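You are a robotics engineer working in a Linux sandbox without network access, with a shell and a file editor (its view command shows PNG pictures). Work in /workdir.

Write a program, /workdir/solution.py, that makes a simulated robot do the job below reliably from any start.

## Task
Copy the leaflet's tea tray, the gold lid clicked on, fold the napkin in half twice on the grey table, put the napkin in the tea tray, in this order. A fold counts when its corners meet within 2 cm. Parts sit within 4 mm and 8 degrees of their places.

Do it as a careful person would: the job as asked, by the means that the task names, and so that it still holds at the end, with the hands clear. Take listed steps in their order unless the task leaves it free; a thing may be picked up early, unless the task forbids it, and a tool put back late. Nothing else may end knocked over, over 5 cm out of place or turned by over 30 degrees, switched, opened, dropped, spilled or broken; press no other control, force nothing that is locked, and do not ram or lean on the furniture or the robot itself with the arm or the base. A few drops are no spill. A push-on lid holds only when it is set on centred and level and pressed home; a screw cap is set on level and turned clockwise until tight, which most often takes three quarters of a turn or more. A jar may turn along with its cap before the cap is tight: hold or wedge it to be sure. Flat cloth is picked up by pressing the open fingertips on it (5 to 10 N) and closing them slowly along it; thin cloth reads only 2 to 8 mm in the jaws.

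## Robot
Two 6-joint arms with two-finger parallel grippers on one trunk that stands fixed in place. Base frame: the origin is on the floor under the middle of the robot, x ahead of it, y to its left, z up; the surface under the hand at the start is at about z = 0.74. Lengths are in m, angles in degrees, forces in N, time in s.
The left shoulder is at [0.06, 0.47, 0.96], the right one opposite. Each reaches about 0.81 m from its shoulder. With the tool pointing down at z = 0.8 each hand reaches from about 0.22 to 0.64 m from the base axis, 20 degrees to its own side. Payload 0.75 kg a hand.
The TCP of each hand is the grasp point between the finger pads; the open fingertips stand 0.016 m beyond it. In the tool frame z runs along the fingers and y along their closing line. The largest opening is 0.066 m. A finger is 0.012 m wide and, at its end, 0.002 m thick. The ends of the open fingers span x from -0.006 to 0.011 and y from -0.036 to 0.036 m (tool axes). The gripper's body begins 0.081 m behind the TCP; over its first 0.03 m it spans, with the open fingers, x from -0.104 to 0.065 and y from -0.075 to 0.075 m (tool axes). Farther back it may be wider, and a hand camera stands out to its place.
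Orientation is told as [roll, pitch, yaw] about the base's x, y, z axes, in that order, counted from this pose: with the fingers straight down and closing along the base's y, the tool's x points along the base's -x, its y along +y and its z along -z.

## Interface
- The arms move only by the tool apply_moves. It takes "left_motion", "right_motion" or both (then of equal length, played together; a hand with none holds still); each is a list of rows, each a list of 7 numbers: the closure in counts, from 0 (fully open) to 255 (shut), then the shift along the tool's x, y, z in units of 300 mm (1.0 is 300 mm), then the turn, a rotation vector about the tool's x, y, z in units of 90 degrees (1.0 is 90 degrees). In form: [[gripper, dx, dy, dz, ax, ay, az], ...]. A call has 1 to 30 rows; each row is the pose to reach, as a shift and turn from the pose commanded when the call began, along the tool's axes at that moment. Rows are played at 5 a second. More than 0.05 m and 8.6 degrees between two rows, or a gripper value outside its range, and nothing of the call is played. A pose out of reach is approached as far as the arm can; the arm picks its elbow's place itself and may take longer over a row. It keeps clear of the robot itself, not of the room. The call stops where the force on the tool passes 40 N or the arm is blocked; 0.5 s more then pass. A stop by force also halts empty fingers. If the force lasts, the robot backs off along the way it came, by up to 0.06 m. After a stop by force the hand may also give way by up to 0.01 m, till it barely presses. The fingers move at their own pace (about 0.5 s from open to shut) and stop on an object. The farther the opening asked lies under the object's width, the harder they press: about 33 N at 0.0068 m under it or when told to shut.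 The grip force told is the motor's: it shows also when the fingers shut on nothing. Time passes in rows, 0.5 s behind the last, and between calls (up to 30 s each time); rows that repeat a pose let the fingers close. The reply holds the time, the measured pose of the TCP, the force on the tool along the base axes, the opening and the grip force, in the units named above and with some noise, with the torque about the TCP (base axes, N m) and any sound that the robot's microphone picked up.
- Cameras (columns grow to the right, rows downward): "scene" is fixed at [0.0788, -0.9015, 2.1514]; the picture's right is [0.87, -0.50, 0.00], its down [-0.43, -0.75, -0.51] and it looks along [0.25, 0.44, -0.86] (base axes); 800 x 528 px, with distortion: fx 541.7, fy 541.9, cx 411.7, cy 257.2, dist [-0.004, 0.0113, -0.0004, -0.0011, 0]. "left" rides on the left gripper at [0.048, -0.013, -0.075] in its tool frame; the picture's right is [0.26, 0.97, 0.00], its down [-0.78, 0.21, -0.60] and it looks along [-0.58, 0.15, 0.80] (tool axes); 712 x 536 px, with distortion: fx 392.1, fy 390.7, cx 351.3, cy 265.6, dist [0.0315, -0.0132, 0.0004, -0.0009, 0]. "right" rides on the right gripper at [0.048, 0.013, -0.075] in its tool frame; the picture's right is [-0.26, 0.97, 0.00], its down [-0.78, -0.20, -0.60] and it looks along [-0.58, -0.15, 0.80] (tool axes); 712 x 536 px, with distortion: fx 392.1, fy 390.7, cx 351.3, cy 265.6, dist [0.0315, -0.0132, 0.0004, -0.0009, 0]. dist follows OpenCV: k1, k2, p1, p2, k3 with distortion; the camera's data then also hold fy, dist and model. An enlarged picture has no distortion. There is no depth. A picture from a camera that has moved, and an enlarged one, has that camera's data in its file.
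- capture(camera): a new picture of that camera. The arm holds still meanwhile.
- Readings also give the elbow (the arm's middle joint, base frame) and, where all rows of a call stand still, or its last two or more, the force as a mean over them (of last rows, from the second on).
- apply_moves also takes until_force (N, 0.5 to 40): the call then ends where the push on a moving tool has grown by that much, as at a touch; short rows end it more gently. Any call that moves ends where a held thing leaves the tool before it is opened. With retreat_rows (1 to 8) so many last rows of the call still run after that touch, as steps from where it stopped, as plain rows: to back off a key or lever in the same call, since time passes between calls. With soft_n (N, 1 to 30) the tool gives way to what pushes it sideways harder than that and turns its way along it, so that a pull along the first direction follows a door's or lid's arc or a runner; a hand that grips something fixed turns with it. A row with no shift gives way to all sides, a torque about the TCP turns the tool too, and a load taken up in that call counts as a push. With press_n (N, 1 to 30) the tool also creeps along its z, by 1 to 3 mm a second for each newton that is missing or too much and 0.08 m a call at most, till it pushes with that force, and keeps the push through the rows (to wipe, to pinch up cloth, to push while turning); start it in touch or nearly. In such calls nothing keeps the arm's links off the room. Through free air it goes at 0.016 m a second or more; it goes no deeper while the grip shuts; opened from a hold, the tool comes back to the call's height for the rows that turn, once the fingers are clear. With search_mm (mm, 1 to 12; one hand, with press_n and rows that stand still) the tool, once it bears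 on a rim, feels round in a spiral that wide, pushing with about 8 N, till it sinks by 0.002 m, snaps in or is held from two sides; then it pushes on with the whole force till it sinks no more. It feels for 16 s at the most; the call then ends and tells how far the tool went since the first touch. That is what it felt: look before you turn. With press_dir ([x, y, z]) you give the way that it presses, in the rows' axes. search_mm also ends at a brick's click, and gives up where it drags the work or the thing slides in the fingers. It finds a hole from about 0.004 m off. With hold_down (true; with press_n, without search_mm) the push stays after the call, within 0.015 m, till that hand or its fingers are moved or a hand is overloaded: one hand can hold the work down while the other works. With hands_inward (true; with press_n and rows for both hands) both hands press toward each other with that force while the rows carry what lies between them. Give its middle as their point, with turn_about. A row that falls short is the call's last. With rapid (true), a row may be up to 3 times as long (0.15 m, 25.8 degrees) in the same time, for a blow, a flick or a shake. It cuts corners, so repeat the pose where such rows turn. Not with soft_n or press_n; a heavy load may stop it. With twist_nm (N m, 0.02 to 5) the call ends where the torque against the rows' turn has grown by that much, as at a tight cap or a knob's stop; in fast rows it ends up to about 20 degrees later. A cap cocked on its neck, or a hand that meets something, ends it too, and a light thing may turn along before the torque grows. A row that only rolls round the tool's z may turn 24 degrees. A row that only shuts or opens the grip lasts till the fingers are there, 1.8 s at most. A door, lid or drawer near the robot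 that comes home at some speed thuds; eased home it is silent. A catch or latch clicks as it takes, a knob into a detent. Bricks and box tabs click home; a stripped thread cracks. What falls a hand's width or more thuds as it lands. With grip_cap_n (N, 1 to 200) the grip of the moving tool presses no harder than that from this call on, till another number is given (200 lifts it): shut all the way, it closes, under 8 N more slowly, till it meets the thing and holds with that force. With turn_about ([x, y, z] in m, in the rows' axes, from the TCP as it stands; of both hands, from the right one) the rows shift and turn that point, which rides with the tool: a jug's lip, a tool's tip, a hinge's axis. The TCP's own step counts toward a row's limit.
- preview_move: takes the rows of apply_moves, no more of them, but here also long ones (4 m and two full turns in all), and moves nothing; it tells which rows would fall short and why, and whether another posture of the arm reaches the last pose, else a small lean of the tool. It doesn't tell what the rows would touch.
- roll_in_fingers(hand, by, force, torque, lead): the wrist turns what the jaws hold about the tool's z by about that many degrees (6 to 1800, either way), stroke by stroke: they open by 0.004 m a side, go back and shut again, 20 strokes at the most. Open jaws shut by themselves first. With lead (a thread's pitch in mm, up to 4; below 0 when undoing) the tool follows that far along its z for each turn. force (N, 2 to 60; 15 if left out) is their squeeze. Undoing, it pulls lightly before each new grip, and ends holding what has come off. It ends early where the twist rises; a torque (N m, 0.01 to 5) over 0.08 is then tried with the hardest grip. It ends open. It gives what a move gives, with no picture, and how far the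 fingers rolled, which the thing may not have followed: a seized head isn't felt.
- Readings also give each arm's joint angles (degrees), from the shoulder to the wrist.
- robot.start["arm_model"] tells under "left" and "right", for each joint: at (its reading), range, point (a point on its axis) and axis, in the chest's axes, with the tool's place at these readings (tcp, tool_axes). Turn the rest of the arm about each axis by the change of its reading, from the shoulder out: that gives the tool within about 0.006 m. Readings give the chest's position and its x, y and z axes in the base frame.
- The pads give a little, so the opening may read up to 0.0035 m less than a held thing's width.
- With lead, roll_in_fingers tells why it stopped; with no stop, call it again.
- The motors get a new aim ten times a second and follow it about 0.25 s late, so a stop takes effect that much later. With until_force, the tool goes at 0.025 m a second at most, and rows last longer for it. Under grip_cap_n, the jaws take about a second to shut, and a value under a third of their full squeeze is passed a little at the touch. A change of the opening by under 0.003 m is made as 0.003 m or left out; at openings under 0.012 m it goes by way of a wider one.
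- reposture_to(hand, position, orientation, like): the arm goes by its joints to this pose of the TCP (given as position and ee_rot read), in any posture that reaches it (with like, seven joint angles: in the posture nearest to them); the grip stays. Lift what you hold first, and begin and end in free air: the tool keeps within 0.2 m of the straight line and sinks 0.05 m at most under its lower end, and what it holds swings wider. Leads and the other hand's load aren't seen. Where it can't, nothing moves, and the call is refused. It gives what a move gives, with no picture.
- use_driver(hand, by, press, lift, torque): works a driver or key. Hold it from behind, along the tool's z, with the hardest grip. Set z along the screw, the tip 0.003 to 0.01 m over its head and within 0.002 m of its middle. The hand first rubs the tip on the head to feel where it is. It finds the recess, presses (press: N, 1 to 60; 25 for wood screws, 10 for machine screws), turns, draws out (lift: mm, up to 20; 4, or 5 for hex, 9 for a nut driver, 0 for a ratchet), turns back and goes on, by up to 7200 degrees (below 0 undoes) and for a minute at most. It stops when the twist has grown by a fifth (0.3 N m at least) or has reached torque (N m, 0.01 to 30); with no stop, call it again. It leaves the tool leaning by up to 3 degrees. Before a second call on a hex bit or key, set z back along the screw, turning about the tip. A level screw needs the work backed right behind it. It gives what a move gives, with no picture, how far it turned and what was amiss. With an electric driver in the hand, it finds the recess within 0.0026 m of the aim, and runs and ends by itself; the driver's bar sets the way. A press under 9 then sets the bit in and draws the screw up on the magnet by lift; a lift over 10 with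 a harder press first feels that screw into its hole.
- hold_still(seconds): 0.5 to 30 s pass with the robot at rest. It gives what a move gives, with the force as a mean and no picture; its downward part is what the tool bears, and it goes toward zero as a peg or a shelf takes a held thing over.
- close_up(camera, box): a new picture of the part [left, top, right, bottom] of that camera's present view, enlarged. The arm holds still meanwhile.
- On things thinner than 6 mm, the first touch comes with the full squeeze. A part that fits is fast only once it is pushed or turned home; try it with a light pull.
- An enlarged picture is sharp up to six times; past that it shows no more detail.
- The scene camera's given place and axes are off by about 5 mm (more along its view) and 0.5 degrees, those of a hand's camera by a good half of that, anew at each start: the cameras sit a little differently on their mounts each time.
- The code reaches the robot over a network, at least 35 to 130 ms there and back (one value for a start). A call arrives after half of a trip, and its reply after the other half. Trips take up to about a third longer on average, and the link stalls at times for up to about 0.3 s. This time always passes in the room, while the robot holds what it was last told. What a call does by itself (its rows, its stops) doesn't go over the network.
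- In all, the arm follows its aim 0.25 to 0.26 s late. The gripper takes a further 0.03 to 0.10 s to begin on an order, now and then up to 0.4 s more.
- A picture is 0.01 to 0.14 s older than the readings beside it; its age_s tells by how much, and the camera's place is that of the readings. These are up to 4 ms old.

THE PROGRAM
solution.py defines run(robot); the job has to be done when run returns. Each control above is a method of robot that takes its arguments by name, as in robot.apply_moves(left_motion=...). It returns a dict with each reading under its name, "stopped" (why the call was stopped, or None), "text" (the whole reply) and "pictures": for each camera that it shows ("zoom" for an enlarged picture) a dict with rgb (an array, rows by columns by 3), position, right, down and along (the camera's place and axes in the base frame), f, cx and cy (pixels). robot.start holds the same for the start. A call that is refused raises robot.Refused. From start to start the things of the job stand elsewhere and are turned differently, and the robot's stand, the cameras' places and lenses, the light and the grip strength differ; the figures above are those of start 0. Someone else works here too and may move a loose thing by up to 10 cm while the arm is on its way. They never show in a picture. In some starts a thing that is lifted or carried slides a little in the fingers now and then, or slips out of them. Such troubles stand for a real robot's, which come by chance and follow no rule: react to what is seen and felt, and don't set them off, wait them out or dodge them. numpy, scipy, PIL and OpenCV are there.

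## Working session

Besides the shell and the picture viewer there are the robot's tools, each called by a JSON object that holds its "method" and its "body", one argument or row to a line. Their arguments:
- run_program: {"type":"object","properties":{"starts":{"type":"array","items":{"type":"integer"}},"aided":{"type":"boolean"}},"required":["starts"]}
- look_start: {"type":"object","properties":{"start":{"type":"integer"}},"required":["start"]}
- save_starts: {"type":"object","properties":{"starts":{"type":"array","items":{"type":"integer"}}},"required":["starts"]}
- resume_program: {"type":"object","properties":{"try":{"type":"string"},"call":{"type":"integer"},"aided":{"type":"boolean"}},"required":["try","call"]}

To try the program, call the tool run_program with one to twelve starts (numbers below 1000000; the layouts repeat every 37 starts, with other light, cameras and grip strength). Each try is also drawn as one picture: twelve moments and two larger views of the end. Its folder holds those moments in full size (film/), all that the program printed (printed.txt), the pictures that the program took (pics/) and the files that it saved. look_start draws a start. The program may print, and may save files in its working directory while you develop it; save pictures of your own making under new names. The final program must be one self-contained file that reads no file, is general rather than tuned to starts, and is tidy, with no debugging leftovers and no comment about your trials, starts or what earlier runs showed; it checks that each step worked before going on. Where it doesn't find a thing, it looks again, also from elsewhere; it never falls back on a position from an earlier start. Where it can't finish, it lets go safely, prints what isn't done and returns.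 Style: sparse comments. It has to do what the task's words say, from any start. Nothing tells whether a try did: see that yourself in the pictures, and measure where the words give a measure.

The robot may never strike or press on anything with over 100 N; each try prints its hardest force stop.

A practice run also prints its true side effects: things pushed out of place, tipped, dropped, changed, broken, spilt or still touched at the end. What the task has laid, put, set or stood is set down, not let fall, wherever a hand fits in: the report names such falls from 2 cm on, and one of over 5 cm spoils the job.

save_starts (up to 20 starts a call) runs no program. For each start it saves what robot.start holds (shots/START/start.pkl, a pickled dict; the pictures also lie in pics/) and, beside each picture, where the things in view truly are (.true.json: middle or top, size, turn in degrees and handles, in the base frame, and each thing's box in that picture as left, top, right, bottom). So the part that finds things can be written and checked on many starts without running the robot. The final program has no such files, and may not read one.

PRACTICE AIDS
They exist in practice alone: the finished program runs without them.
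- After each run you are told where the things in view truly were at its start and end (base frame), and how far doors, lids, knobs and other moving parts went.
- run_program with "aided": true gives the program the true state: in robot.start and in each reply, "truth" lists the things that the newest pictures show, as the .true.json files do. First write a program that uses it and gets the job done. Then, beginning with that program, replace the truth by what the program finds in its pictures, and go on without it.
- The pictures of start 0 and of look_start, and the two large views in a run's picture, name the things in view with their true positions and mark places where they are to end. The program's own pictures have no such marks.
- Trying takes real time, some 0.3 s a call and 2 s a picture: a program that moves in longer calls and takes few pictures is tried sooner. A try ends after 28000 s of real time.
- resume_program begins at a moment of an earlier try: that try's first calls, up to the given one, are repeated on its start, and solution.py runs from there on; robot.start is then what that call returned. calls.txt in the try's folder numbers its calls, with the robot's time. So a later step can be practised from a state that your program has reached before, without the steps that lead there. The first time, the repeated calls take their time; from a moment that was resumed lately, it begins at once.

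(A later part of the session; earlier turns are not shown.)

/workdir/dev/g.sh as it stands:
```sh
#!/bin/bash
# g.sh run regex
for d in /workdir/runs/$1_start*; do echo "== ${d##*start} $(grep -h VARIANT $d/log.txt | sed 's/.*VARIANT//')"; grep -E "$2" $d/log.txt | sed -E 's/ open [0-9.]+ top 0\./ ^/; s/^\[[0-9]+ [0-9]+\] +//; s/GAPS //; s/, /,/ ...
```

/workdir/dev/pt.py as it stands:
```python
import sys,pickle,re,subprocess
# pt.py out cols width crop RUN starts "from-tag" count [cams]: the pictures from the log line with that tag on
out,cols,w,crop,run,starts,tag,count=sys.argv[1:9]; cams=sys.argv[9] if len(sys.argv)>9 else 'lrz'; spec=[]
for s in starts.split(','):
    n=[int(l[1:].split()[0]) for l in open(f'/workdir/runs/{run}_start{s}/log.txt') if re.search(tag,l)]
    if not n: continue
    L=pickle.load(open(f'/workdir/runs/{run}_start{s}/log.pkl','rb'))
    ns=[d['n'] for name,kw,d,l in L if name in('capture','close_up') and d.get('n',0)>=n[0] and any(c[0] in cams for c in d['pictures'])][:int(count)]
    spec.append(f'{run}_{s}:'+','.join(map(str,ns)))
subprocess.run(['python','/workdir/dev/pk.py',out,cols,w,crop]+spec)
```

```bash
cd /workdir; dev/g.sh 035 "K moved|R shut|2 raised|rel right|open 0\.[0-9]+$|STOP|SHORT" 120 | head -120; python dev/pt.py dev/n057.jpg 6 330 - 035 12,86,160,197,308 "2 L pinched" 7 rz
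```

```text
== 12  {'lift': (0.135, 0.05, 0.06), 'op': 0.045, 's': 0.04, 'hd': 0, 'lean': 26, 'tilt': 15, 'deep': 0.012}
rel left [[-129,-38,-1],[-129,-42,-2]] open 0.0041
open 0.0041
rel left [[-97,-52,-58],[-123,-60,-59]] open 0.0017
K moved [28. -4.] C [107.  41.  58.]
2 R shut [[8,-5,0],[-32,-10,8],[40,-318,11],[0,-323,19]] ^809
rel right [[-12,-5,-1],[-44,-15,7]] open 0.0017
open 0.0017
2 raised [[10,4,-1],[-35,-2,-9],[49,-274,76],[4,-280,68]] ^83
rel right [[-11,-5,-2],[-46,-7,-11]] open 0.0014
rel left [[-116,-3,-2],[-151,-5,-11]] open 0.0017
rel right [[-11,-5,-2],[-23,-23,21]] open 0.0014
== 123  {'lift': (0.13, 0.02, 0.085), 'op': 0.045, 's': 0.04, 'hd': 0, 'lean': 26, 'tilt': 15, 'deep': 0.014}
rel left [[-131,-39,-2],[-133,-44,-3]] open 0.0053
open 0.0053
rel left [[-75,-39,-81],[-78,-44,-85]] open 0.002
K moved [ 64. -22.] C [66. 32. 83.]
2 R shut [[4,-7,0],[19,10,0],[69,-317,0],[84,-300,0]] ^846
rel right [[-7,-8,-4],[12,2,-4]] open 0
open 0
2 raised [[5,-4,0],[1,-1,-1],[138,-303,1],[134,-300,0]] ^839
rel right [[51,-43,-78],[52,-44,-79]] open 0
rel left [[-60,-44,-79],[-59,-45,-80]] open 0.002
rel right [[35,-102,5],[47,-104,12]] open 0
== 160  {'lift': (0.1, 0.09, 0.08), 'op': 0.045, 's': 0.04, 'hd': 0, 'lean': 26, 'tilt': 15, 'deep': 0.002}
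rel left [[-120,-42,-1],[-125,-48,-2]] open 0.0022
open 0.0022
rel left [[-61,-67,-32],[-87,-89,-42]] open 0.0018
K moved [32. 15.] C [69. 64. 37.]
2 R shut [[7,-6,0],[-15,-20,-11],[34,-265,15],[12,-279,4]] ^84
rel right [[-26,28,10],[-41,8,-1]] open 0
open 0
2 raised [[8,-4,0],[-19,-17,-10],[121,-306,10],[94,-319,0]] ^84
rel right [[57,-47,-70],[38,-64,-80]] open 0
rel left [[-55,-47,-69],[-74,-64,-79]] open 0.0018
rel right [[47,-89,-3],[58,-115,12]] open 0
== 197  {'lift': (0.135, 0.05, 0.06), 'op': 0.038, 's': 0.04, 'hd': 0, 'lean': 33, 'tilt': 8, 'deep': 0.012}
rel left [[-132,-33,0],[-144,-38,-1]] open 0.0087
open 0.0087
rel left [[-100,-56,-56],[-120,-64,-58]] open 0.0019
K moved [26. -5.] C [108.  46.  57.]
2 R shut [[4,-7,0],[-14,-13,-18],[34,-319,18],[16,-325,0]] ^814
rel right [[-21,-5,11],[-35,-18,-7]] open 0.0019
open 0.0019
2 raised [[5,2,0],[-19,-12,-10],[38,-278,89],[14,-292,79]] ^834
rel right [[-23,-4,9],[-42,-16,-1]] open 0.0019
rel left [[-127,-4,11],[-146,-16,1]] open 0.0019
rel right [[-22,-1,8],[-41,-15,6]] open 0.0019
== 234  {'lift': (0.12, 0.05, 0.085), 'op': 0.038, 's': 0.04, 'hd': 0, 'lean': 33, 'tilt': 8, 'deep': 0.01}
rel left [[-123,-38,-2],[-141,-38,-2]] open 0.0019
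open 0.0019
rel left [[-45,-38,-62],[-106,-66,-82]] open 0.0019
K moved [49.  3.] C [71. 39. 72.]
2 R shut [[8,1,0],[-77,-33,-1],[97,-303,14],[12,-337,13]] ^85
rel right [[18,-6,9],[-59,-39,8]] open 0.0017
open 0.0017
2 raised [[6,16,-1],[-75,-9,36],[105,-244,74],[24,-269,111]] ^852
rel right [[24,5,-3],[-51,-4,33]] open 0.0017
rel left [[-78,2,-5],[-153,-7,31]] open 0.0019
rel right [[37,23,1],[-49,-5,36]] open 0.0017
== 271  {'lift': (0.105, 0.06, 0.1), 'op': 0.038, 's': 0.04, 'hd': 0, 'lean': 33, 'tilt': 8, 'deep': 0.006}
rel left [[-134,-33,0],[-134,-40,-1]] open 0.0014
open 0.0014
rel left [[-48,-52,-98],[-96,-74,-99]] open 0.0014
K moved [35.  2.] C [69. 50. 99.]
2 R shut [[3,-8,-1],[-58,-34,-3],[77,-304,2],[16,-330,0]] ^854
rel right [[19,9,-2],[-39,-25,-5]] open 0.0017
open 0.0017
2 raised [[3,0,-1],[-61,-26,3],[79,-268,67],[15,-294,71]] ^835
rel right [[20,4,-10],[-41,-22,-7]] open 0.0017
rel left [[-89,1,-10],[-150,-25,-7]] open 0.0014
rel right [[26,-9,-12],[-44,-16,-4]] open 0.0017
== 308  {'lift': (0.13, 0.02, 0.085), 'op': 0.038, 's': 0.04, 'hd': 0, 'lean': 33, 'tilt': 8, 'deep': 0.014}
rel left [[-129,-36,-1],[-140,-42,-2]] open 0.004
open 0.004
rel left [[-60,-46,-78],[-113,-60,-83]] open 0.0018
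K moved [ 47. -27.] C [83. 40. 81.]
2 R shut [[5,-3,-1],[-52,-24,11],[73,-309,2],[16,-330,14]] ^841
rel right [[2,-3,-7],[-50,-27,4]] open 0.0018
open 0.0018
2 raised [[6,14,-1],[-57,-18,13],[81,-263,68],[18,-295,82]] ^837
rel right [[6,-2,-11],[-51,-20,2]] open 0.0018
rel left [[-101,-5,-10],[-158,-23,3]] open 0.0018
rel right [[24,38,13],[-45,22,13]] open 0.0018
== 345  {'lift': (0.1, 0.09, 0.08), 'op': 0.038, 's': 0.04, 'hd': 0, 'lean': 33, 'tilt': 8, 'deep': 0.002}
rel left [[-127,-39,-2],[-136,-47,-3]] open 0.0041
open 0.0041
rel left [[-86,-74,-20],[-79,-103,-71]] open 0.0031
K moved [20.  7.] C [79. 75. 46.]
2 R shut [[4,-8,-1],[-25,-19,-10],[44,-301,22],[15,-312,13]] ^844
rel right [[-8,4,17],[-33,-15,7]] open 0.0019
open 0.0019
2 raised [[4,-7,0],[-36,-11,17],[55,-280,70],[15,-284,87]] ^843
rel right [[-1,-1,-10],[-37,-12,7]] open 0.0019
rel left [[-108,-5,-9],[-144,-16,8]] open 0.0032
rel right [[-8,-7,-11],[-30,-13,16]] open 0.0019
== 49  {'lift': (0.12, 0.05, 0.085), 'op': 0.045, 's': 0.04, 'hd': 0, 'lean': 26, 'tilt': 15, 'deep': 0.01}
rel left [[-113,-42,-2],[-106,-49,-3]] open 0.0062
open 0.0062
rel left [[-39,-27,-68],[-28,-28,-65]] open 0.0022
K moved [86. 32.] C [33. 10. 67.]
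2 R shut [[2,-10,-1],[17,7,0],[80,-285,-1],[95,-268,0]] ^845
rel right [[-21,2,-11],[-4,9,-11]] open 0
open 0
2 raised [[6,-8,-1],[15,13,7],[190,-253,-1],[199,-232,7]] ^843
rel right [[76,-28,-86],[91,-15,-79]] open 0
rel left [[-37,-32,-80],[-22,-19,-73]] open 0.0022
rel right [[31,-87,-14],[57,-61,-15]] open 0
== 86  {'lift': (0.105, 0.06, 0.1), 'op': 0.045, 's': 0.04, 'hd': 0, 'lean': 26, 'tilt': 15, 'deep': 0.006}
rel left [[-132,-41,-3],[-125,-47,-3]] open 0.0071
open 0.0071
rel left [[-69,-71,-76],[-83,-80,-81]] open 0.0024
K moved [23. -5.] C [83. 53. 78.]
2 R shut [[4,-8,-1],[-25,-3,7],[47,-307,14],[18,-302,22]] ^852
rel right [[6,-6,6],[-19,-9,13]] open 0.0017
open 0.0017
2 raised [[4,-2,-1],[-34,0,8],[53,-270,82],[15,-268,91]] ^84
rel right [[15,-6,4],[-19,-6,12]] open 0.0017
rel left [[-97,-6,3],[-131,-6,11]] open 0.0024
rel right [[14,-66,6],[-17,-3,12]] open 0.0017
36
```

View /workdir/dev/n057.jpg

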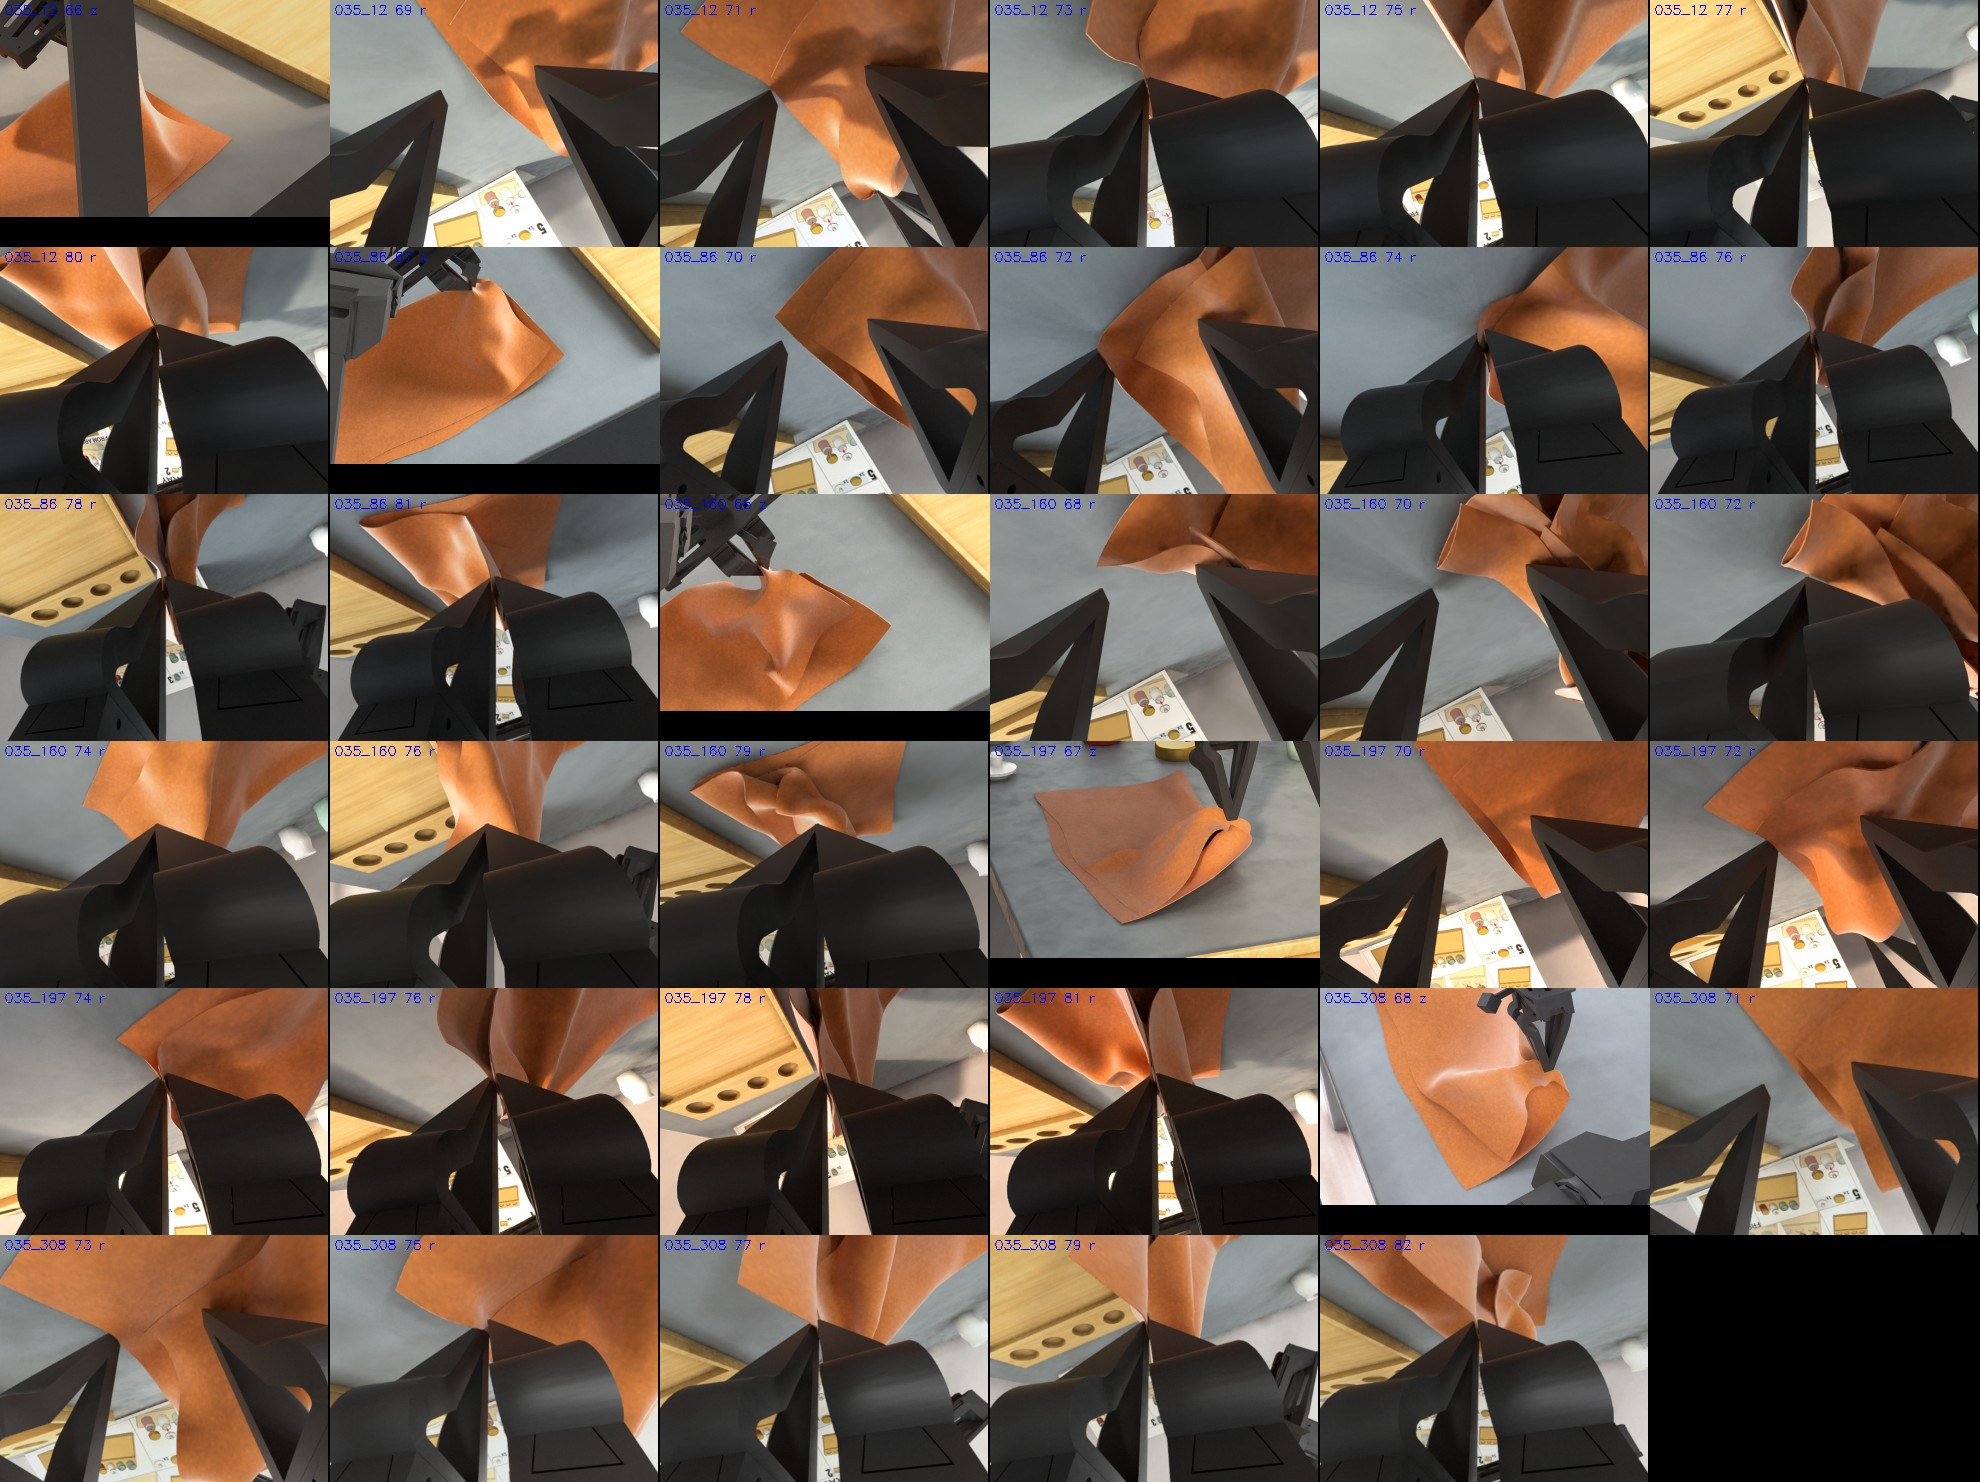

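```bash
cd /workdir; for r in 026 027 033; do echo "######## $r"; dev/g.sh $r "FOLD 2|TRAY.*GAPS" 130; done
```

```text
######## 026
== 12  speed 0.05 depth 0.034 roll 2.5
FOLD 2 [[21,5,0],[7,8,0],[34,-15,0],[20,-12,0]] ^765
== 123  speed 0.03 depth 0.045 roll 4.0
FOLD 2 [[13,3,-1],[-5,13,1],[23,-13,-3],[5,-3,-1]] ^782
== 160  speed 0.014 depth 0.034 roll 4.0
FOLD 2 [[-2,-20,0],[11,56,0],[2,-82,0],[15,-6,0]] ^769
== 197  speed 0.03 depth 0.034 roll 0.0
FOLD 2 [[5,-8,0],[-10,8,1],[14,-19,-1],[-1,-3,0]] ^768
== 234  speed 0.05 depth 0.034 roll 4.0
FOLD 2 [[15,1,0],[-6,18,1],[27,-19,-1],[6,-2,0]] ^775
== 271  speed 0.014 depth 0.034 roll 0.0
FOLD 2 [[7,-6,2],[0,18,0],[23,-53,0],[16,-29,-2]] ^765
== 308  speed 0.05 depth 0.04 roll 4.0
FOLD 2 [[12,2,-1],[3,19,0],[14,-17,-2],[5,0,-1]] ^774
== 345  speed 0.08 depth 0.045 roll 4.0
FOLD 2 [[17,1,1],[7,30,0],[9,-29,0],[-1,0,-1]] ^766
== 49  speed 0.05 depth 0.04 roll 2.5
FOLD 2 [[16,-4,1],[1,5,0],[23,-9,0],[8,0,-1]] ^772
== 86  speed 0.08 depth 0.045 roll 2.5
FOLD 2 [[18,2,1],[3,13,0],[13,-11,0],[-2,0,-1]] ^772
######## 027
== 12  in 0.016 lp 6 h1 0.018 depth 0.04 roll 1.5
FOLD 2 [[16,0,-2],[-19,28,0],[38,-29,-3],[3,-1,-1]] ^784
== 123  in 0.016 lp 6 h1 0.03 depth 0.04 roll 1.5
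FOLD 2 [[14,2,0],[-23,15,1],[42,-13,-1],[5,0,0]] ^778
== 160  in 0.026 lp -4 h1 0.018 depth 0.04 roll 2.5
FOLD 2 [[15,-3,0],[8,20,0],[50,-25,0],[43,-2,0]] ^77
== 197  in 0.026 lp 6 h1 0.03 depth 0.04 roll 2.5
FOLD 2 [[7,0,-1],[-3,47,1],[16,-52,-2],[6,-5,0]] ^78
== 234  in 0.008 lp 6 h1 0.018 depth 0.045 roll 2.5
FOLD 2 [[31,12,1],[-35,78,0],[67,-62,0],[1,4,-1]] ^777
== 271  in 0.016 lp 6 h1 0.03 depth 0.04 roll 1.5
FOLD 2 [[234,123,0],[186,34,0],[20,-5,0],[-28,-94,0]] ^786
== 308  in 0.008 lp -4 h1 0.018 depth 0.04 roll 2.5
FOLD 2 [[243,39,45],[259,22,0],[-3,-31,0],[13,-48,-45]] ^789
== 345  in 0.008 lp -4 h1 0.018 depth 0.04 roll 2.5
FOLD 2 [[21,5,0],[3,10,0],[17,-10,0],[-1,-5,0]] ^776
== 49  in 0.026 lp 6 h1 0.03 depth 0.04 roll 2.5
FOLD 2 [[290,50,15],[190,17,0],[32,-32,0],[-68,-65,-15]] ^785
== 86  in 0.016 lp -4 h1 0.018 depth 0.045 roll 1.5
FOLD 2 [[12,-11,0],[11,39,0],[3,-53,-1],[2,-3,-1]] ^783
######## 033
== 12  {'door': False, 'x': 0.02, 'lean': 26, 'inset': 0.003, 'delta': -0.004, 'last': 'toward'}
FOLD 2 [[-22,64,-1],[31,19,1],[-57,44,-2],[-4,-1,0]] ^78
== 123  {'door': False, 'x': 0.025, 'lean': 38, 'inset': 0.003, 'delta': -0.004, 'last': 'toward'}
FOLD 2 [[-12,40,0],[9,60,1],[-23,-22,-1],[-2,-2,0]] ^774
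== 160  {'door': False, 'x': 0.02, 'lean': 26, 'inset': 0.003, 'delta': -0.004, 'last': 'away'}
== 197  {'door': False, 'x': 0.025, 'lean': 26, 'inset': 0.003, 'delta': -0.004, 'last': 'away'}
== 234  {'door': False, 'x': 0.02, 'lean': 38, 'inset': 0.003, 'delta': -0.004, 'last': 'away'}
FOLD 2 [[12,24,-1],[42,22,-14],[-36,4,13],[-6,2,0]] ^774
== 271  {'door': False, 'x': 0.025, 'lean': 38, 'inset': 0.003, 'delta': -0.004, 'last': 'away'}
FOLD 2 [[1,60,1],[-8,47,-9],[0,10,12],[-9,-3,2]] ^773
== 308  {'door': True, 'x': 0.02, 'lean': 22, 'inset': 0.01, 'delta': 0.004, 'last': 'toward'}
FOLD 2 [[-21,-3,0],[27,10,1],[-22,-11,-2],[26,2,-1]] ^782
== 345  {'door': True, 'x': 0.025, 'lean': 22, 'inset': 0.01, 'delta': 0.004, 'last': 'away'}
FOLD 2 [[2,0,1],[-19,-6,-7],[-24,-18,7],[-45,-24,-1]] ^769
== 49  {'door': False, 'x': 0.025, 'lean': 26, 'inset': 0.003, 'delta': -0.004, 'last': 'toward'}
FOLD 2 [[-8,38,-1],[7,49,0],[-14,-16,-1],[1,-5,0]] ^775
== 86  {'door': False, 'x': 0.02, 'lean': 38, 'inset': 0.003, 'delta': -0.004, 'last': 'toward'}
FOLD 2 [[-22,68,1],[94,35,1],[-116,31,-1],[0,-2,-1]] ^779
```

```bash
cd /workdir; cat dev/t_a2.py; for r in 030; do echo "######## $r"; dev/g.sh $r "FOLD 2|2 spread|2 free|2 mid" 130; done
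```

```text
SC={12: (-0.3769, 1.0848), 49: (0.3934, -0.9767), 86: (-0.6427, 0.8131), 123: (0.0127, -1.225), 160: (-0.4568, 0.7088), 197: (0.0865, -1.0333), 234: (0.0844, -0.0973), 271: (0.0328, 0.0136), 308: (0.1175, -0.895), 345: (0.2874, -0.9891)}
V={}
LINK=.01715
class N2(Napkin):
    def pinch_midline(self, corners, offset):
        along, poses = unit(corners[1] + corners[2] - corners[0] - corners[3]), {}
        for arm in self.arms:
            self.bench.park(arm)
        for arm in self.arms:
            point = self.side_corners(arm, corners, along).mean(0) - 0.015 * arm.outward * turned(along, 90) + offset * along
            poses[arm] = point, self.side_axes(arm, point, along, 14)
        self.approach(poses, 0.053, 0.03)
        forces = dict.fromkeys(self.arms, 7)
        self.touch_down(poses, forces)
        self.work_jaws(forces, 0)
        for arm, (_, axes) in poses.items():
            self.floor[arm] = arm.tips()[2] - 0.001 - 0.005 * abs(axes[2, 0])
        LOG('PINCH 1', [(arm.read('opening'), round(float(self.floor[arm]), 4)) for arm in self.arms])
        self.half = norm(self.left.tips() - self.right.tips()) / 2
        self.lift(self.arms, 0.02)
        return poses

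    def hoist(self, height):
        glide([{arm: arm.tilted(at(arm.tips(), TABLE_Z + height), arm.pose()[1], X) for arm in self.arms}], 0.012)

    def lay(self, crease, y, way_x, hang, leans, tilt, last=0.014):
        k = hang / 0.15
        def pose(ahead, height, tilt=0.0):
            return {arm: arm.tilted(np.array([crease + way_x * ahead, y + arm.outward * self.half, self.floor[arm] + height]),
                                    about_y(np.radians(way_x * tilt)) @ hand_axes(-90 * arm.outward, leans[arm]), -X) for arm in self.arms}
        way = np.array([(-0.215, 0.165), (-0.13, 0.151), (-0.09, 0.122), (-0.045, 0.072), (0, last / k)]) * k
        glide([pose(way[0, 0], way[0, 1] + 0.02), pose(*way[0])], 0.012)
        self.hang()
        run = np.r_[0, np.cumsum(norm(np.diff(way, axis=0)))]
        marks = np.r_[np.linspace(0, run[-1] - 0.012, 1 + int(np.ceil((run[-1] - 0.012) / 0.04)))[1:], run[-1] - 0.003, run[-1]]
        stops = [pose(np.interp(s, run, way[:, 0]), np.interp(s, run, way[:, 1]), tilt * max(1.5 * s / run[-1] - .5, 0)) for s in marks]
        send({arm: arm.aims_for([arm.drawn_in(tips - axes @ PINCH, axes) for tips, axes in (stop[arm] for stop in stops)]) for arm in self.arms}, rapid=True)
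        return pose

    def hang(self): pass

    def pinch_strip(self, corners, outline, lean, inset):
        along = unit(corners[1] + corners[2] - corners[0] - corners[3]); across = turned(along, 90)
        def middle(side):
            c = corners[2:].mean(0) if side > 0 else corners[:2].mean(0)
            rel = outline.rim - c
            edge = np.median((rel @ across)[(abs(rel @ along) < 0.03) & (abs(rel @ across) < 0.04)])
            band = (rel @ along)[abs(rel @ across - edge + side * 0.025) < 0.008]
            return c + edge * across + along * (band.max() + band.min()) / 2
        edges = {self.left: middle(1) + V['delta'] * along, self.right: middle(-1)}
        LOG('  middles', [(e * 1000).round().tolist() for e in edges.values()], MID())
        leans = {self.left: lean, self.right: 22}
        insets = {self.left: inset + 0.0051 * np.cos(np.radians(lean)), self.right: 0.016}
        forces = {self.left: 7, self.right: 9}
        poses = {arm: (edge - insets[arm] * arm.outward * across, self.side_axes(arm, edge, along, leans[arm])) for arm, edge in edges.items()}
        self.approach(poses, 0.053, 0.028)
        arm = self.left
        shift = edge_beyond(arm.look(), edges[arm], across, self.floor[arm], 0.02) or 0.0
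        LOG('  edge', round(shift * 1000, 1))
        poses[arm] = poses[arm][0] + shift * across, poses[arm][1]
        for again in (True, True, False):
            self.touch_down(poses, forces)
            point, axes = poses[arm]
            seen = edge_beyond(arm.look(), arm.tips()[:2], across, self.floor[arm], 0.016)
            LOG('  pressed seen', seen and round((seen - insets[arm] + inset) * 1000, 1))
            if not again or seen is None or abs(seen - insets[arm]) < 0.0015:
                break
            poses = {arm: (point + 0.7 * (seen - insets[arm]) * across, axes)}
            self.lift([arm], 0.012)
        self.right.look(); GAPS('2 pressed')
        self.work_jaws(forces, 0)
        self.left.look(); self.right.look(); GAPS('2 pinched'); LOG('PINCH 2', [arm.read('opening') for arm in self.arms])
        self.half = norm(self.left.tips() - self.right.tips()) / 2
        self.lift(self.arms, 0.02); self.lift(self.arms, 0.05)
        self.left.look(); GAPS('2 lifted'); LOG('  open', [arm.read('opening') for arm in self.arms])
        return leans

def main(robot):
    global GAPS,MID
    def MID(): return None if own(robot) is None else (own(robot)[[2,3],:2].mean(0)*1000).round().tolist()
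    def GAPS(tag): gaps(robot,tag)
    p=robot.start['pictures'].get('scene',{'position':[0,0]})['position'][:2]; k=min(range(10),key=lambda i:norm(np.subtract(p,list(SC.values())[i])))
    door=k in(8,9)
    V.update(door=door,x=[.020,.025][k%2],lean=22 if door else [26,38][k//2%2],inset=.010 if door else .003,delta=.004 if door else -.004,last=['toward','away'][k//4%2 if not door else k%2]); LOG('VARIANT',V)
    b=prepare(robot); N=N2(b); R,L=b.right,b.left
    c=N.survey([(.45,.1),(.45,-.1)]).corners(); LOG('corners',(c*1000).round().tolist())
    N.pinch_midline(c,0 if door else -LINK); hang=.15 if door else .167; N.hoist(hang+.037)
    pose=N.lay(.48 if door else .497,.078,1,hang,{L:14,R:14},8); L.look(); GAPS('1 laid')
    if door:
        send({arm:[arm.aim] for arm in N.arms},[0.018]); glide([pose(.024,.018,8),pose(.028,.04)],.008)
    else:
        glide([pose(.008,.003)],.004); F={L:5,R:5}; press(F); L.look(); GAPS('1 pressed')
        N.work_jaws(F,V['x']+.002,X,.004); L.look(); GAPS('1 opened'); LOG('  open',[a.read('opening') for a in N.arms])
    N.withdraw(); mid=np.array([.41,.078]); zoom_at(robot,at(mid,.75),.16); GAPS('FOLD 1'); nap(robot,'  ')
    c=np.array([.425,.01])
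    N.spin(mid,Y,c,-95,.10,.001); zoom_at(robot,at(c,.75),.16); gaps(robot,'SPUN')
    o=N.see_strip(c); k=o.corners(); LOG('corners',(k*1000).round().tolist()); nap(robot,'  ')
    leans=N.pinch_strip(k,o,V['lean'],V['inset']); leans[L]=min(leans[L],30)
    def hang(): L.look(); GAPS('2 hang')
    N.hang=hang
    tries=[(-1,10),(1,10),(-1,30)] if V['last']=='toward' else [(-1,30),(-1,10),(1,10)]
    for way,tilt in tries:
        N.hoist(.185)
        pose=N.lay(.34 if way<0 else .48,.03,way,.15,leans,tilt,.018); mid=np.array([.415,.03])
        L.look(); zoom_at(robot,at(mid,.75),.11); GAPS('2 laid %d %d'%(way,tilt)); LOG('  open',[(a.read('opening'),a.read('wrist_force')) for a in N.arms])
    send({arm:[arm.aim] for arm in N.arms},[0.018]); glide([pose(.024,.022,tilt),pose(.03,.05,tilt/2)],.008)
    N.withdraw(); zoom_at(robot,at(mid,.75),.11); gaps(robot,'FOLD 2'); nap(robot,'  ')
    N.look_at(L,mid+box_corners((-.1,-.1),(.1,.1)),-60,Outline(b.tray))
######## 030
== 12  e 0.0035 F 7 sweep 0.03 FS 6
2 mid [[-8,-3,-1],[4,-7,-6],[-179,-26,86],[-167,-30,81]] ^843
2 free [[-11,-3,0],[-57,-14,-5],[-17,8,14],[-63,-3,9]] ^777
FOLD 2 [[-11,-3,-1],[-24,11,4],[-15,23,7],[-28,37,12]] ^762
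== 123  e 0.0035 F 10 sweep 0.03 FS 6
2 mid [[-6,-8,0],[-5,-4,-27],[-179,5,84],[-178,9,57]] ^842
2 free [[-6,-8,0],[-65,-9,1],[-10,5,15],[-69,4,16]] ^784
FOLD 2 [[4,-11,-1],[-6,-6,13],[-14,7,9],[-24,12,23]] ^764
== 160  e 0.002 F 7 sweep 0.03 FS 3
2 mid [[-8,-3,-1],[4,-3,-13],[-180,-23,84],[-168,-23,72]] ^842
2 free [[-9,-5,-1],[-35,-6,-9],[-26,-3,20],[-52,-4,12]] ^763
FOLD 2 [[-3,-10,-1],[-6,-7,0],[-4,-1,6],[-7,2,7]] ^761
== 197  e 0.002 F 7 sweep 0 FS 6
2 mid [[-8,-4,-1],[-89,-116,-72],[-177,-27,71],[-258,-139,0]] ^833
2 free [[-8,-7,-1],[-108,-128,-9],[-69,-13,8],[-169,-134,0]] ^774
FOLD 2 [[-2,-11,-1],[-42,-204,7],[-15,-1,9],[-55,-194,17]] ^777
== 234  e 0.002 F 7 sweep 0.03 FS 6
2 mid [[-9,-7,0],[4,-3,-12],[-172,-18,93],[-159,-14,81]] ^851
2 free [[-10,-8,0],[-3,-3,-5],[-39,-4,30],[-32,1,25]] ^771
FOLD 2 [[7,-14,-1],[-11,-6,3],[2,10,5],[-16,18,9]] ^759
== 271  e 0.002 F 7 sweep 0.03 FS 3
2 mid [[-7,-6,0],[3,-2,-15],[-176,-18,90],[-166,-14,75]] ^847
2 free [[-8,-6,0],[-31,-7,-1],[-13,10,15],[-36,9,14]] ^776
FOLD 2 [[-9,-11,-1],[0,-10,1],[-8,18,4],[1,19,6]] ^765
== 308  e 0.0035 F 10 sweep 0 FS 6
2 mid [[-8,-5,-1],[-8,-3,-26],[-180,-19,86],[-180,-17,61]] ^845
2 free [[-8,-6,0],[-45,-8,-19],[-35,-3,24],[-72,-5,5]] ^765
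FOLD 2 [[-11,-8,0],[-58,0,-3],[-53,86,11],[-100,94,8]] ^77
== 345  e 0.002 F 10 sweep 0.03 FS 3
2 mid [[-7,-3,-1],[-9,-17,-57],[-182,-24,73],[-184,-38,17]] ^834
2 free [[-9,-5,-1],[-60,-21,-2],[-61,-15,5],[-112,-31,4]] ^768
FOLD 2 [[-6,-11,-1],[-94,-94,-2],[-1,0,7],[-89,-83,6]] ^776
== 49  e 0.002 F 10 sweep 0.03 FS 6
2 mid [[-11,-4,0],[5,-2,-9],[-181,-31,83],[-165,-29,74]] ^841
2 free [[-11,-5,0],[-19,-6,-10],[-46,-9,23],[-54,-10,13]] ^764
FOLD 2 [[-8,-10,-1],[-14,-4,-3],[-4,-8,6],[-10,-2,4]] ^759
== 86  e 0.0035 F 10 sweep 0.03 FS 3
2 mid [[-10,-4,0],[-10,-6,-23],[-177,-16,81],[-177,-18,58]] ^843
2 free [[-13,-5,-1],[-22,-14,-1],[-38,-8,16],[-47,-17,16]] ^813
FOLD 2 [[-4,-13,0],[-26,-15,12],[24,12,10],[2,10,22]] ^781
```

```bash
cd /workdir; grep -h "PINCH.* e " runs/0[12]*/log.txt | sed -E 's/^\[[0-9]+ [0-9]+\] +//' | cut -c1-140 | head -90; grep -l "PINCH.* e " runs/0[12]*/log.txt
```

```text
PINCH right e -4 roll 1.0 op 36 F 10 sh -0.5 | tips d 13 z 742 roll 2.6 | open 0.0 corners [[-25, -22, -51]]
PINCH left e -4 roll 1.0 op 36 F 10 sh -0.5 | tips d 10 z 743 roll 2.9 | open 0.0023 corners [[1, 18, -1]]
PINCH right e -4 roll 1.0 op 36 F 4 sh -0.5 | tips d 7 z 742 roll 2.0 | open 0.0 corners [[-26, -22, -51]]
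PINCH left e -4 roll 1.0 op 36 F 4 sh -0.5 | tips d 1 z 743 roll 1.7 | open 0.002 corners [[0, 27, 10]]
PINCH right e -4 roll 3.0 op 30 F 7 sh 0.5 | tips d 25 z 742 roll 3.5 | open 0.0 corners [[-27, -27, -48]]
PINCH left e -4 roll 3.0 op 30 F 7 sh 0.5 | tips d 26 z 744 roll 3.7 | open 0.0017 corners [[-22, 37, 9]]
PINCH right e -4 roll 1.0 op 36 F 7 sh 0.0 | tips d 21 z 742 roll 1.9 | open 0.0 corners [[-27, -21, -51]]
PINCH left e -4 roll 1.0 op 36 F 7 sh 0.0 | tips d 11 z 743 roll 1.1 | open 0.002 corners [[5, 38, -14]]
PINCH right e -4 roll 2.5 op 30 F 7 sh 0.5 | tips d 26 z 742 roll 3.3 | open 0.0 corners [[-29, -26, -48]]
PINCH left e -4 roll 2.5 op 30 F 7 sh 0.5 | tips d 19 z 743 roll 2.1 | open 0.002 corners [[19, 26, -3]]
PINCH right e -4 roll 2.5 op 30 F 7 sh 0.5 | tips d 18 z 742 roll 2.4 | open 0.0017 corners [[-2, -21, 10]]
PINCH left e -4 roll 2.5 op 30 F 7 sh 0.5 | tips d 26 z 743 roll 3.2 | open 0.002 corners [[22, 41, 8]]
PINCH left e -5 roll 5.0 op 36 F 4 sh 0.0 | tips d 12 z 745 roll 5.6 | open 0.002 corners [[-2, 13, -11], [-25, -28, -49]]
PINCH right e -5 roll 5.0 op 36 F 4 sh 0.0 | tips d 19 z 742 roll 6.7 | open 0.0017 corners [[-8, 54, -52]]
PINCH left e -5 roll 5.0 op 36 F 10 sh 0.5 | tips d 9 z 744 roll 2.7 | open 0.0017 corners [[-6, 23, 6], [-10, -17, -4]]
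PINCH right e -5 roll 5.0 op 36 F 10 sh 0.5 | tips d 25 z 742 roll 5.6 | open 0.0017 corners [[-11, 60, -7]]
PINCH right e -4 roll 1.0 op 42 F 10 sh -0.5 | tips d 14 z 742 roll 3.1 | open 0.0001 corners [[-22, -27, -52]]
PINCH left e -4 roll 1.0 op 42 F 10 sh -0.5 | tips d 12 z 743 roll 3.2 | open 0.0022 corners [[4, 16, -1]]
PINCH right e -4 roll 5.0 op 30 F 10 sh -0.5 | tips d 1 z 742 roll 5.2 | open 0.0008 corners [[-1, -14, 9]]
PINCH left e -4 roll 5.0 op 30 F 10 sh -0.5 | tips d 1 z 743 roll 5.5 | open 0.0 corners [[-5, 14, -50]]
PINCH right e -4 roll 5.0 op 24 F 7 sh 0.0 | tips d 12 z 742 roll 5.5 | open 0.002 corners [[-4, -25, 18]]
PINCH left e -4 roll 5.0 op 24 F 7 sh 0.0 | tips d 7 z 743 roll 4.8 | open 0.0 corners [[-5, 15, -51]]
PINCH right e -4 roll 1.0 op 36 F 7 sh -0.5 | tips d 6 z 742 roll 1.8 | open 0.0021 corners [[-2, -9, 26]]
PINCH left e -4 roll 1.0 op 36 F 7 sh -0.5 | tips d 4 z 743 roll 2.0 | open 0.002 corners [[0, 19, 1]]
PINCH left e -5 roll 3.0 op 30 F 4 sh 0.0 | tips d -2 z 745 roll 1.2 | open 0.0015 corners [[-2, 14, 18], [-21, -17, -38]]
PINCH right e -5 roll 3.0 op 30 F 4 sh 0.0 | tips d 11 z 742 roll 3.9 | open 0.0021 corners [[-25, 50, -51]]
PINCH left e -5 roll 7.0 op 30 F 10 sh 0.5 | tips d 48 z 742 roll -21.0 | open 0.0 corners [[9, 43, -2]]
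PINCH right e -5 roll 7.0 op 30 F 10 sh 0.5 | tips d 17 z 740 roll 3.9 | open 0.0 corners [[34, 55, -10]]
PINCH right e -4 roll 1.0 op 30 F 7 sh 0.5 | tips d 18 z 743 roll 1.5 | open 0.0 corners [[-20, -11, -41]]
PINCH left e -4 roll 1.0 op 30 F 7 sh 0.5 | tips d 17 z 743 roll 1.2 | open 0.0018 corners [[2, 11, -13]]
PINCH right e -4 roll 3.0 op 24 F 10 sh -0.5 | tips d 6 z 743 roll 3.8 | open 0.0018 corners [[-14, -19, 8]]
PINCH left e -4 roll 3.0 op 24 F 10 sh -0.5 | tips d 5 z 743 roll 4.0 | open 0.0018 corners [[2, 21, 10]]
PINCH right e -4 roll 3.0 op 24 F 7 sh 0.5 | tips d 12 z 743 roll 3.0 | open 0.0018 corners [[-14, -23, 13]]
PINCH left e -4 roll 3.0 op 24 F 7 sh 0.5 | tips d 14 z 743 roll 2.8 | open 0.0 corners [[-46, 17, -41]]
PINCH right e -4 roll 1.0 op 36 F 4 sh 0.5 | tips d 24 z 743 roll 0.8 | open 0.0022 corners [[-24, -16, 2]]
PINCH left e -4 roll 1.0 op 36 F 4 sh 0.5 | tips d 28 z 743 roll 0.8 | open 0.0018 corners [[2, 22, 7]]
PINCH left e -5 roll 7.0 op 42 F 10 sh 0.5 | tips d -5 z 745 roll 2.6 | open 0.0022 corners [[-2, 13, 22], [-24, -34, -51]]
PINCH right e -5 roll 7.0 op 42 F 10 sh 0.5 | tips d 29 z 742 roll 9.5 | open 0.0025 corners [[-56, 33, -48]]
PINCH left e -5 roll 7.0 op 30 F 4 sh 0.5 | tips d 62 z 745 roll 3.6 | open 0.0 corners [[-53, 48, 17]]
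PINCH right e -5 roll 7.0 op 30 F 4 sh 0.5 | tips d 23 z 744 roll 8.5 | open 0.0022 corners [[-34, 28, -10]]
PINCH left e -5 roll 3.0 op 50 F 7 sh 0.0 | tips d 13 z 745 roll 2.0 | open 0.0036 corners [[0, 22, 26], [-22, -27, -1]]
PINCH right e -5 roll 3.0 op 50 F 7 sh 0.0 | tips d 19 z 742 roll 3.7 | open 0.0025 corners [[-35, 38, -2]]
PINCH right e -4 roll 1.0 op 42 F 10 sh 0.0 | tips d 21 z 742 roll 1.9 | open 0.0019 corners [[-3, -16, 4]]
PINCH left e -4 roll 1.0 op 42 F 10 sh 0.0 | tips d 19 z 742 roll 1.7 | open 0.0019 corners [[5, 16, 0]]
PINCH right e -4 roll 1.0 op 42 F 10 sh -0.5 | tips d 8 z 742 roll 2.3 | open 0.0019 corners [[-7, -39, 0]]
PINCH left e -4 roll 1.0 op 42 F 10 sh -0.5 | tips d 6 z 742 roll 2.3 | open 0.0019 corners [[0, 19, -2]]
PINCH right e -4 roll 5.0 op 24 F 7 sh 0.0 | tips d 15 z 742 roll 6.1 | open 0.0 corners [[-47, -47, -66]]
PINCH left e -4 roll 5.0 op 24 F 7 sh 0.0 | tips d 6 z 753 roll 4.7 | open 0.0015 corners [[3, 23, -11]]
PINCH right e -4 roll 1.0 op 36 F 10 sh 0.0 | tips d 16 z 742 roll 2.0 | open 0.0 corners [[-48, -51, -54]]
PINCH left e -4 roll 1.0 op 36 F 10 sh 0.0 | tips d 12 z 748 roll 0.8 | open 0.0 corners [[-12, 15, -65]]
PINCH right e -4 roll 2.5 op 30 F 7 sh 0.0 | tips d 8 z 742 roll 2.4 | open 0.0 corners [[-39, -42, -52]]
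PINCH left e -4 roll 2.5 op 30 F 7 sh 0.0 | tips d 11 z 750 roll 2.4 | open 0.0 corners [[-10, 19, -66]]
PINCH right e -4 roll 2.5 op 30 F 7 sh 0.5 | tips d 27 z 742 roll 4.0 | open 0.0 corners [[-43, -57, -49]]
PINCH left e -4 roll 2.5 op 30 F 7 sh 0.5 | tips d 13 z 745 roll -0.6 | open 0.0 corners [[-13, 11, -66]]
PINCH right e -4 roll 2.5 op 30 F 7 sh 0.0 | tips d 11 z 742 roll 3.3 | open 0.0 corners [[-21, -48, -49]]
PINCH left e -4 roll 2.5 op 30 F 7 sh 0.0 | tips d 11 z 751 roll 2.5 | open 0.0 corners [[-10, 14, -68]]
PINCH right e -4 roll 2.5 op 30 F 7 sh 0.5 | tips d 24 z 742 roll 3.2 | open 0.0 corners [[-32, -52, -47]]
PINCH left e -4 roll 2.5 op 30 F 7 sh 0.5 | tips d 10 z 747 roll 0.4 | open 0.0 corners [[-9, 10, -67]]
PINCH right e -4 roll 1.0 op 30 F 7 sh 0.5 | tips d 21 z 742 roll 1.8 | open 0.0019 corners [[-1, 2, 2]]
PINCH left e -4 roll 1.0 op 30 F 7 sh 0.5 | tips d 25 z 743 roll 1.8 | open 0.0 corners [[-18, 16, -50]]
PINCH right e -4 roll 3.0 op 42 F 4 sh -0.5 | tips d 9 z 743 roll 3.8 | open 0.0022 corners [[-4, -24, -3]]
PINCH left e -4 roll 3.0 op 42 F 4 sh -0.5 | tips d 1 z 743 roll 3.7 | open 0.0022 corners [[4, 16, -1]]
PINCH right e -4 roll 5.0 op 36 F 7 sh 0.5 | tips d 33 z 743 roll 6.0 | open 0.0019 corners [[0, -26, -41]]
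PINCH left e -4 roll 5.0 op 36 F 7 sh 0.5 | tips d 30 z 745 roll 5.4 | open 0.0022 corners [[3, 22, 2]]
PINCH right e -4 roll 5.0 op 30 F 7 sh -0.5 | tips d 6 z 742 roll 5.7 | open 0.0103 corners [[6, -11, -19]]
PINCH left e -4 roll 5.0 op 30 F 7 sh -0.5 | tips d 3 z 743 roll 6.0 | open 0.0019 corners [[1, 25, 6]]
PINCH right e -4 roll 2.5 op 30 F 7 sh 0.5 | tips d 24 z 743 roll 2.5 | open 0.0022 corners [[0, -10, -23]]
PINCH left e -4 roll 2.5 op 30 F 7 sh 0.5 | tips d 25 z 743 roll 3.4 | open 0.0019 corners [[10, 30, 6]]
PINCH right e -4 roll 2.5 op 30 F 7 sh 0.5 | tips d 26 z 743 roll 2.9 | open 0.0026 corners [[7, -5, -19]]
PINCH left e -4 roll 2.5 op 30 F 7 sh 0.5 | tips d 24 z 744 roll 2.3 | open 0.0 corners [[-28, 21, -84]]
PINCH right e -4 roll 2.5 op 30 F 7 sh 0.5 | tips d 17 z 752 roll 2.7 | open 0.0 corners [[33, -16, -51]]
PINCH left e -4 roll 2.5 op 30 F 7 sh 0.5 | tips d 12 z 743 roll -1.0 | open 0.0 corners [[-18, 19, -91]]
PINCH right e -4 roll 2.5 op 30 F 7 sh 0.0 | tips d 16 z 743 roll 3.3 | open 0.0019 corners [[5, -2, -48]]
PINCH left e -4 roll 2.5 op 30 F 7 sh 0.0 | tips d 9 z 751 roll 2.1 | open 0.0 corners [[-8, 16, -98]]
PINCH right e -4 roll 5.0 op 30 F 4 sh 0.5 | tips d 22 z 742 roll 5.4 | open 0.0017 corners [[-2, -15, 9]]
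PINCH left e -4 roll 5.0 op 30 F 4 sh 0.5 | tips d 20 z 742 roll 4.5 | open 0.0 corners [[-17, 11, -50]]
PINCH right e -4 roll 3.0 op 30 F 4 sh 0.0 | tips d 19 z 743 roll 4.2 | open 0.0 corners [[-24, -36, -45]]
PINCH left e -4 roll 3.0 op 30 F 4 sh 0.0 | tips d 10 z 742 roll 2.7 | open 0.0 corners [[-4, 15, -44]]
PINCH right e -4 roll 3.0 op 30 F 10 sh 0.0 | tips d 10 z 741 roll 2.9 | open 0.0014 corners [[-1, -18, 12]]
PINCH left e -4 roll 3.0 op 30 F 10 sh 0.0 | tips d 8 z 743 roll 2.9 | open 0.0 corners [[-13, 17, -45]]
PINCH right e -4 roll 1.0 op 42 F 7 sh -0.5 | tips d 6 z 742 roll 1.8 | open 0.002 corners [[-3, -17, 15]]
PINCH left e -4 roll 1.0 op 42 F 7 sh -0.5 | tips d 9 z 743 roll 2.6 | open 0.002 corners [[-9, 23, -5]]
PINCH right e -4 roll 2.5 op 30 F 7 sh 0.0 | tips d 15 z 742 roll 2.6 | open 0.0017 corners [[0, -11, 27]]
PINCH left e -4 roll 2.5 op 30 F 7 sh 0.0 | tips d 13 z 743 roll 3.2 | open 0.0017 corners [[-11, 12, 9]]
PINCH left e -5 roll 7.0 op 50 F 4 sh 0.5 | tips d 19 z 744 roll 4.2 | open 0.0017 corners [[48, 33, -9], [-21, 35, -52]]
PINCH right e -5 roll 7.0 op 50 F 4 sh 0.5 | tips d 32 z 743 roll 6.9 | open 0.002 corners []
PINCH left e -5 roll 3.0 op 42 F 7 sh 0.5 | tips d 12 z 744 roll -0.1 | open 0.002 corners [[-11, 53, -39], [-25, 41, -38]]
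PINCH right e -5 roll 3.0 op 42 F 7 sh 0.5 | tips d 30 z 741 roll 3.4 | open 0.0014 corners []
PINCH left e -5 roll 7.0 op 36 F 4 sh 0.5 | tips d 37 z 744 roll 4.9 | open 0.0 corners [[-40, 32, -51]]
PINCH right e -5 roll 7.0 op 36 F 4 sh 0.5 | tips d 22 z 741 roll 6.4 | open 0.0014 corners []
runs/017_start12/log.txt
runs/017_start123/log.txt
runs/017_start160/log.txt
runs/017_start197/log.txt
runs/017_start234/log.txt
runs/017_start271/log.txt
runs/017_start49/log.txt
runs/017_start86/log.txt
runs/018_start12/log.txt
runs/018_start123/log.txt
runs/018_start160/log.txt
runs/018_start197/log.txt
runs/018_start234/log.txt
runs/018_start271/log.txt
runs/018_start49/log.txt
runs/018_start86/log.txt
```

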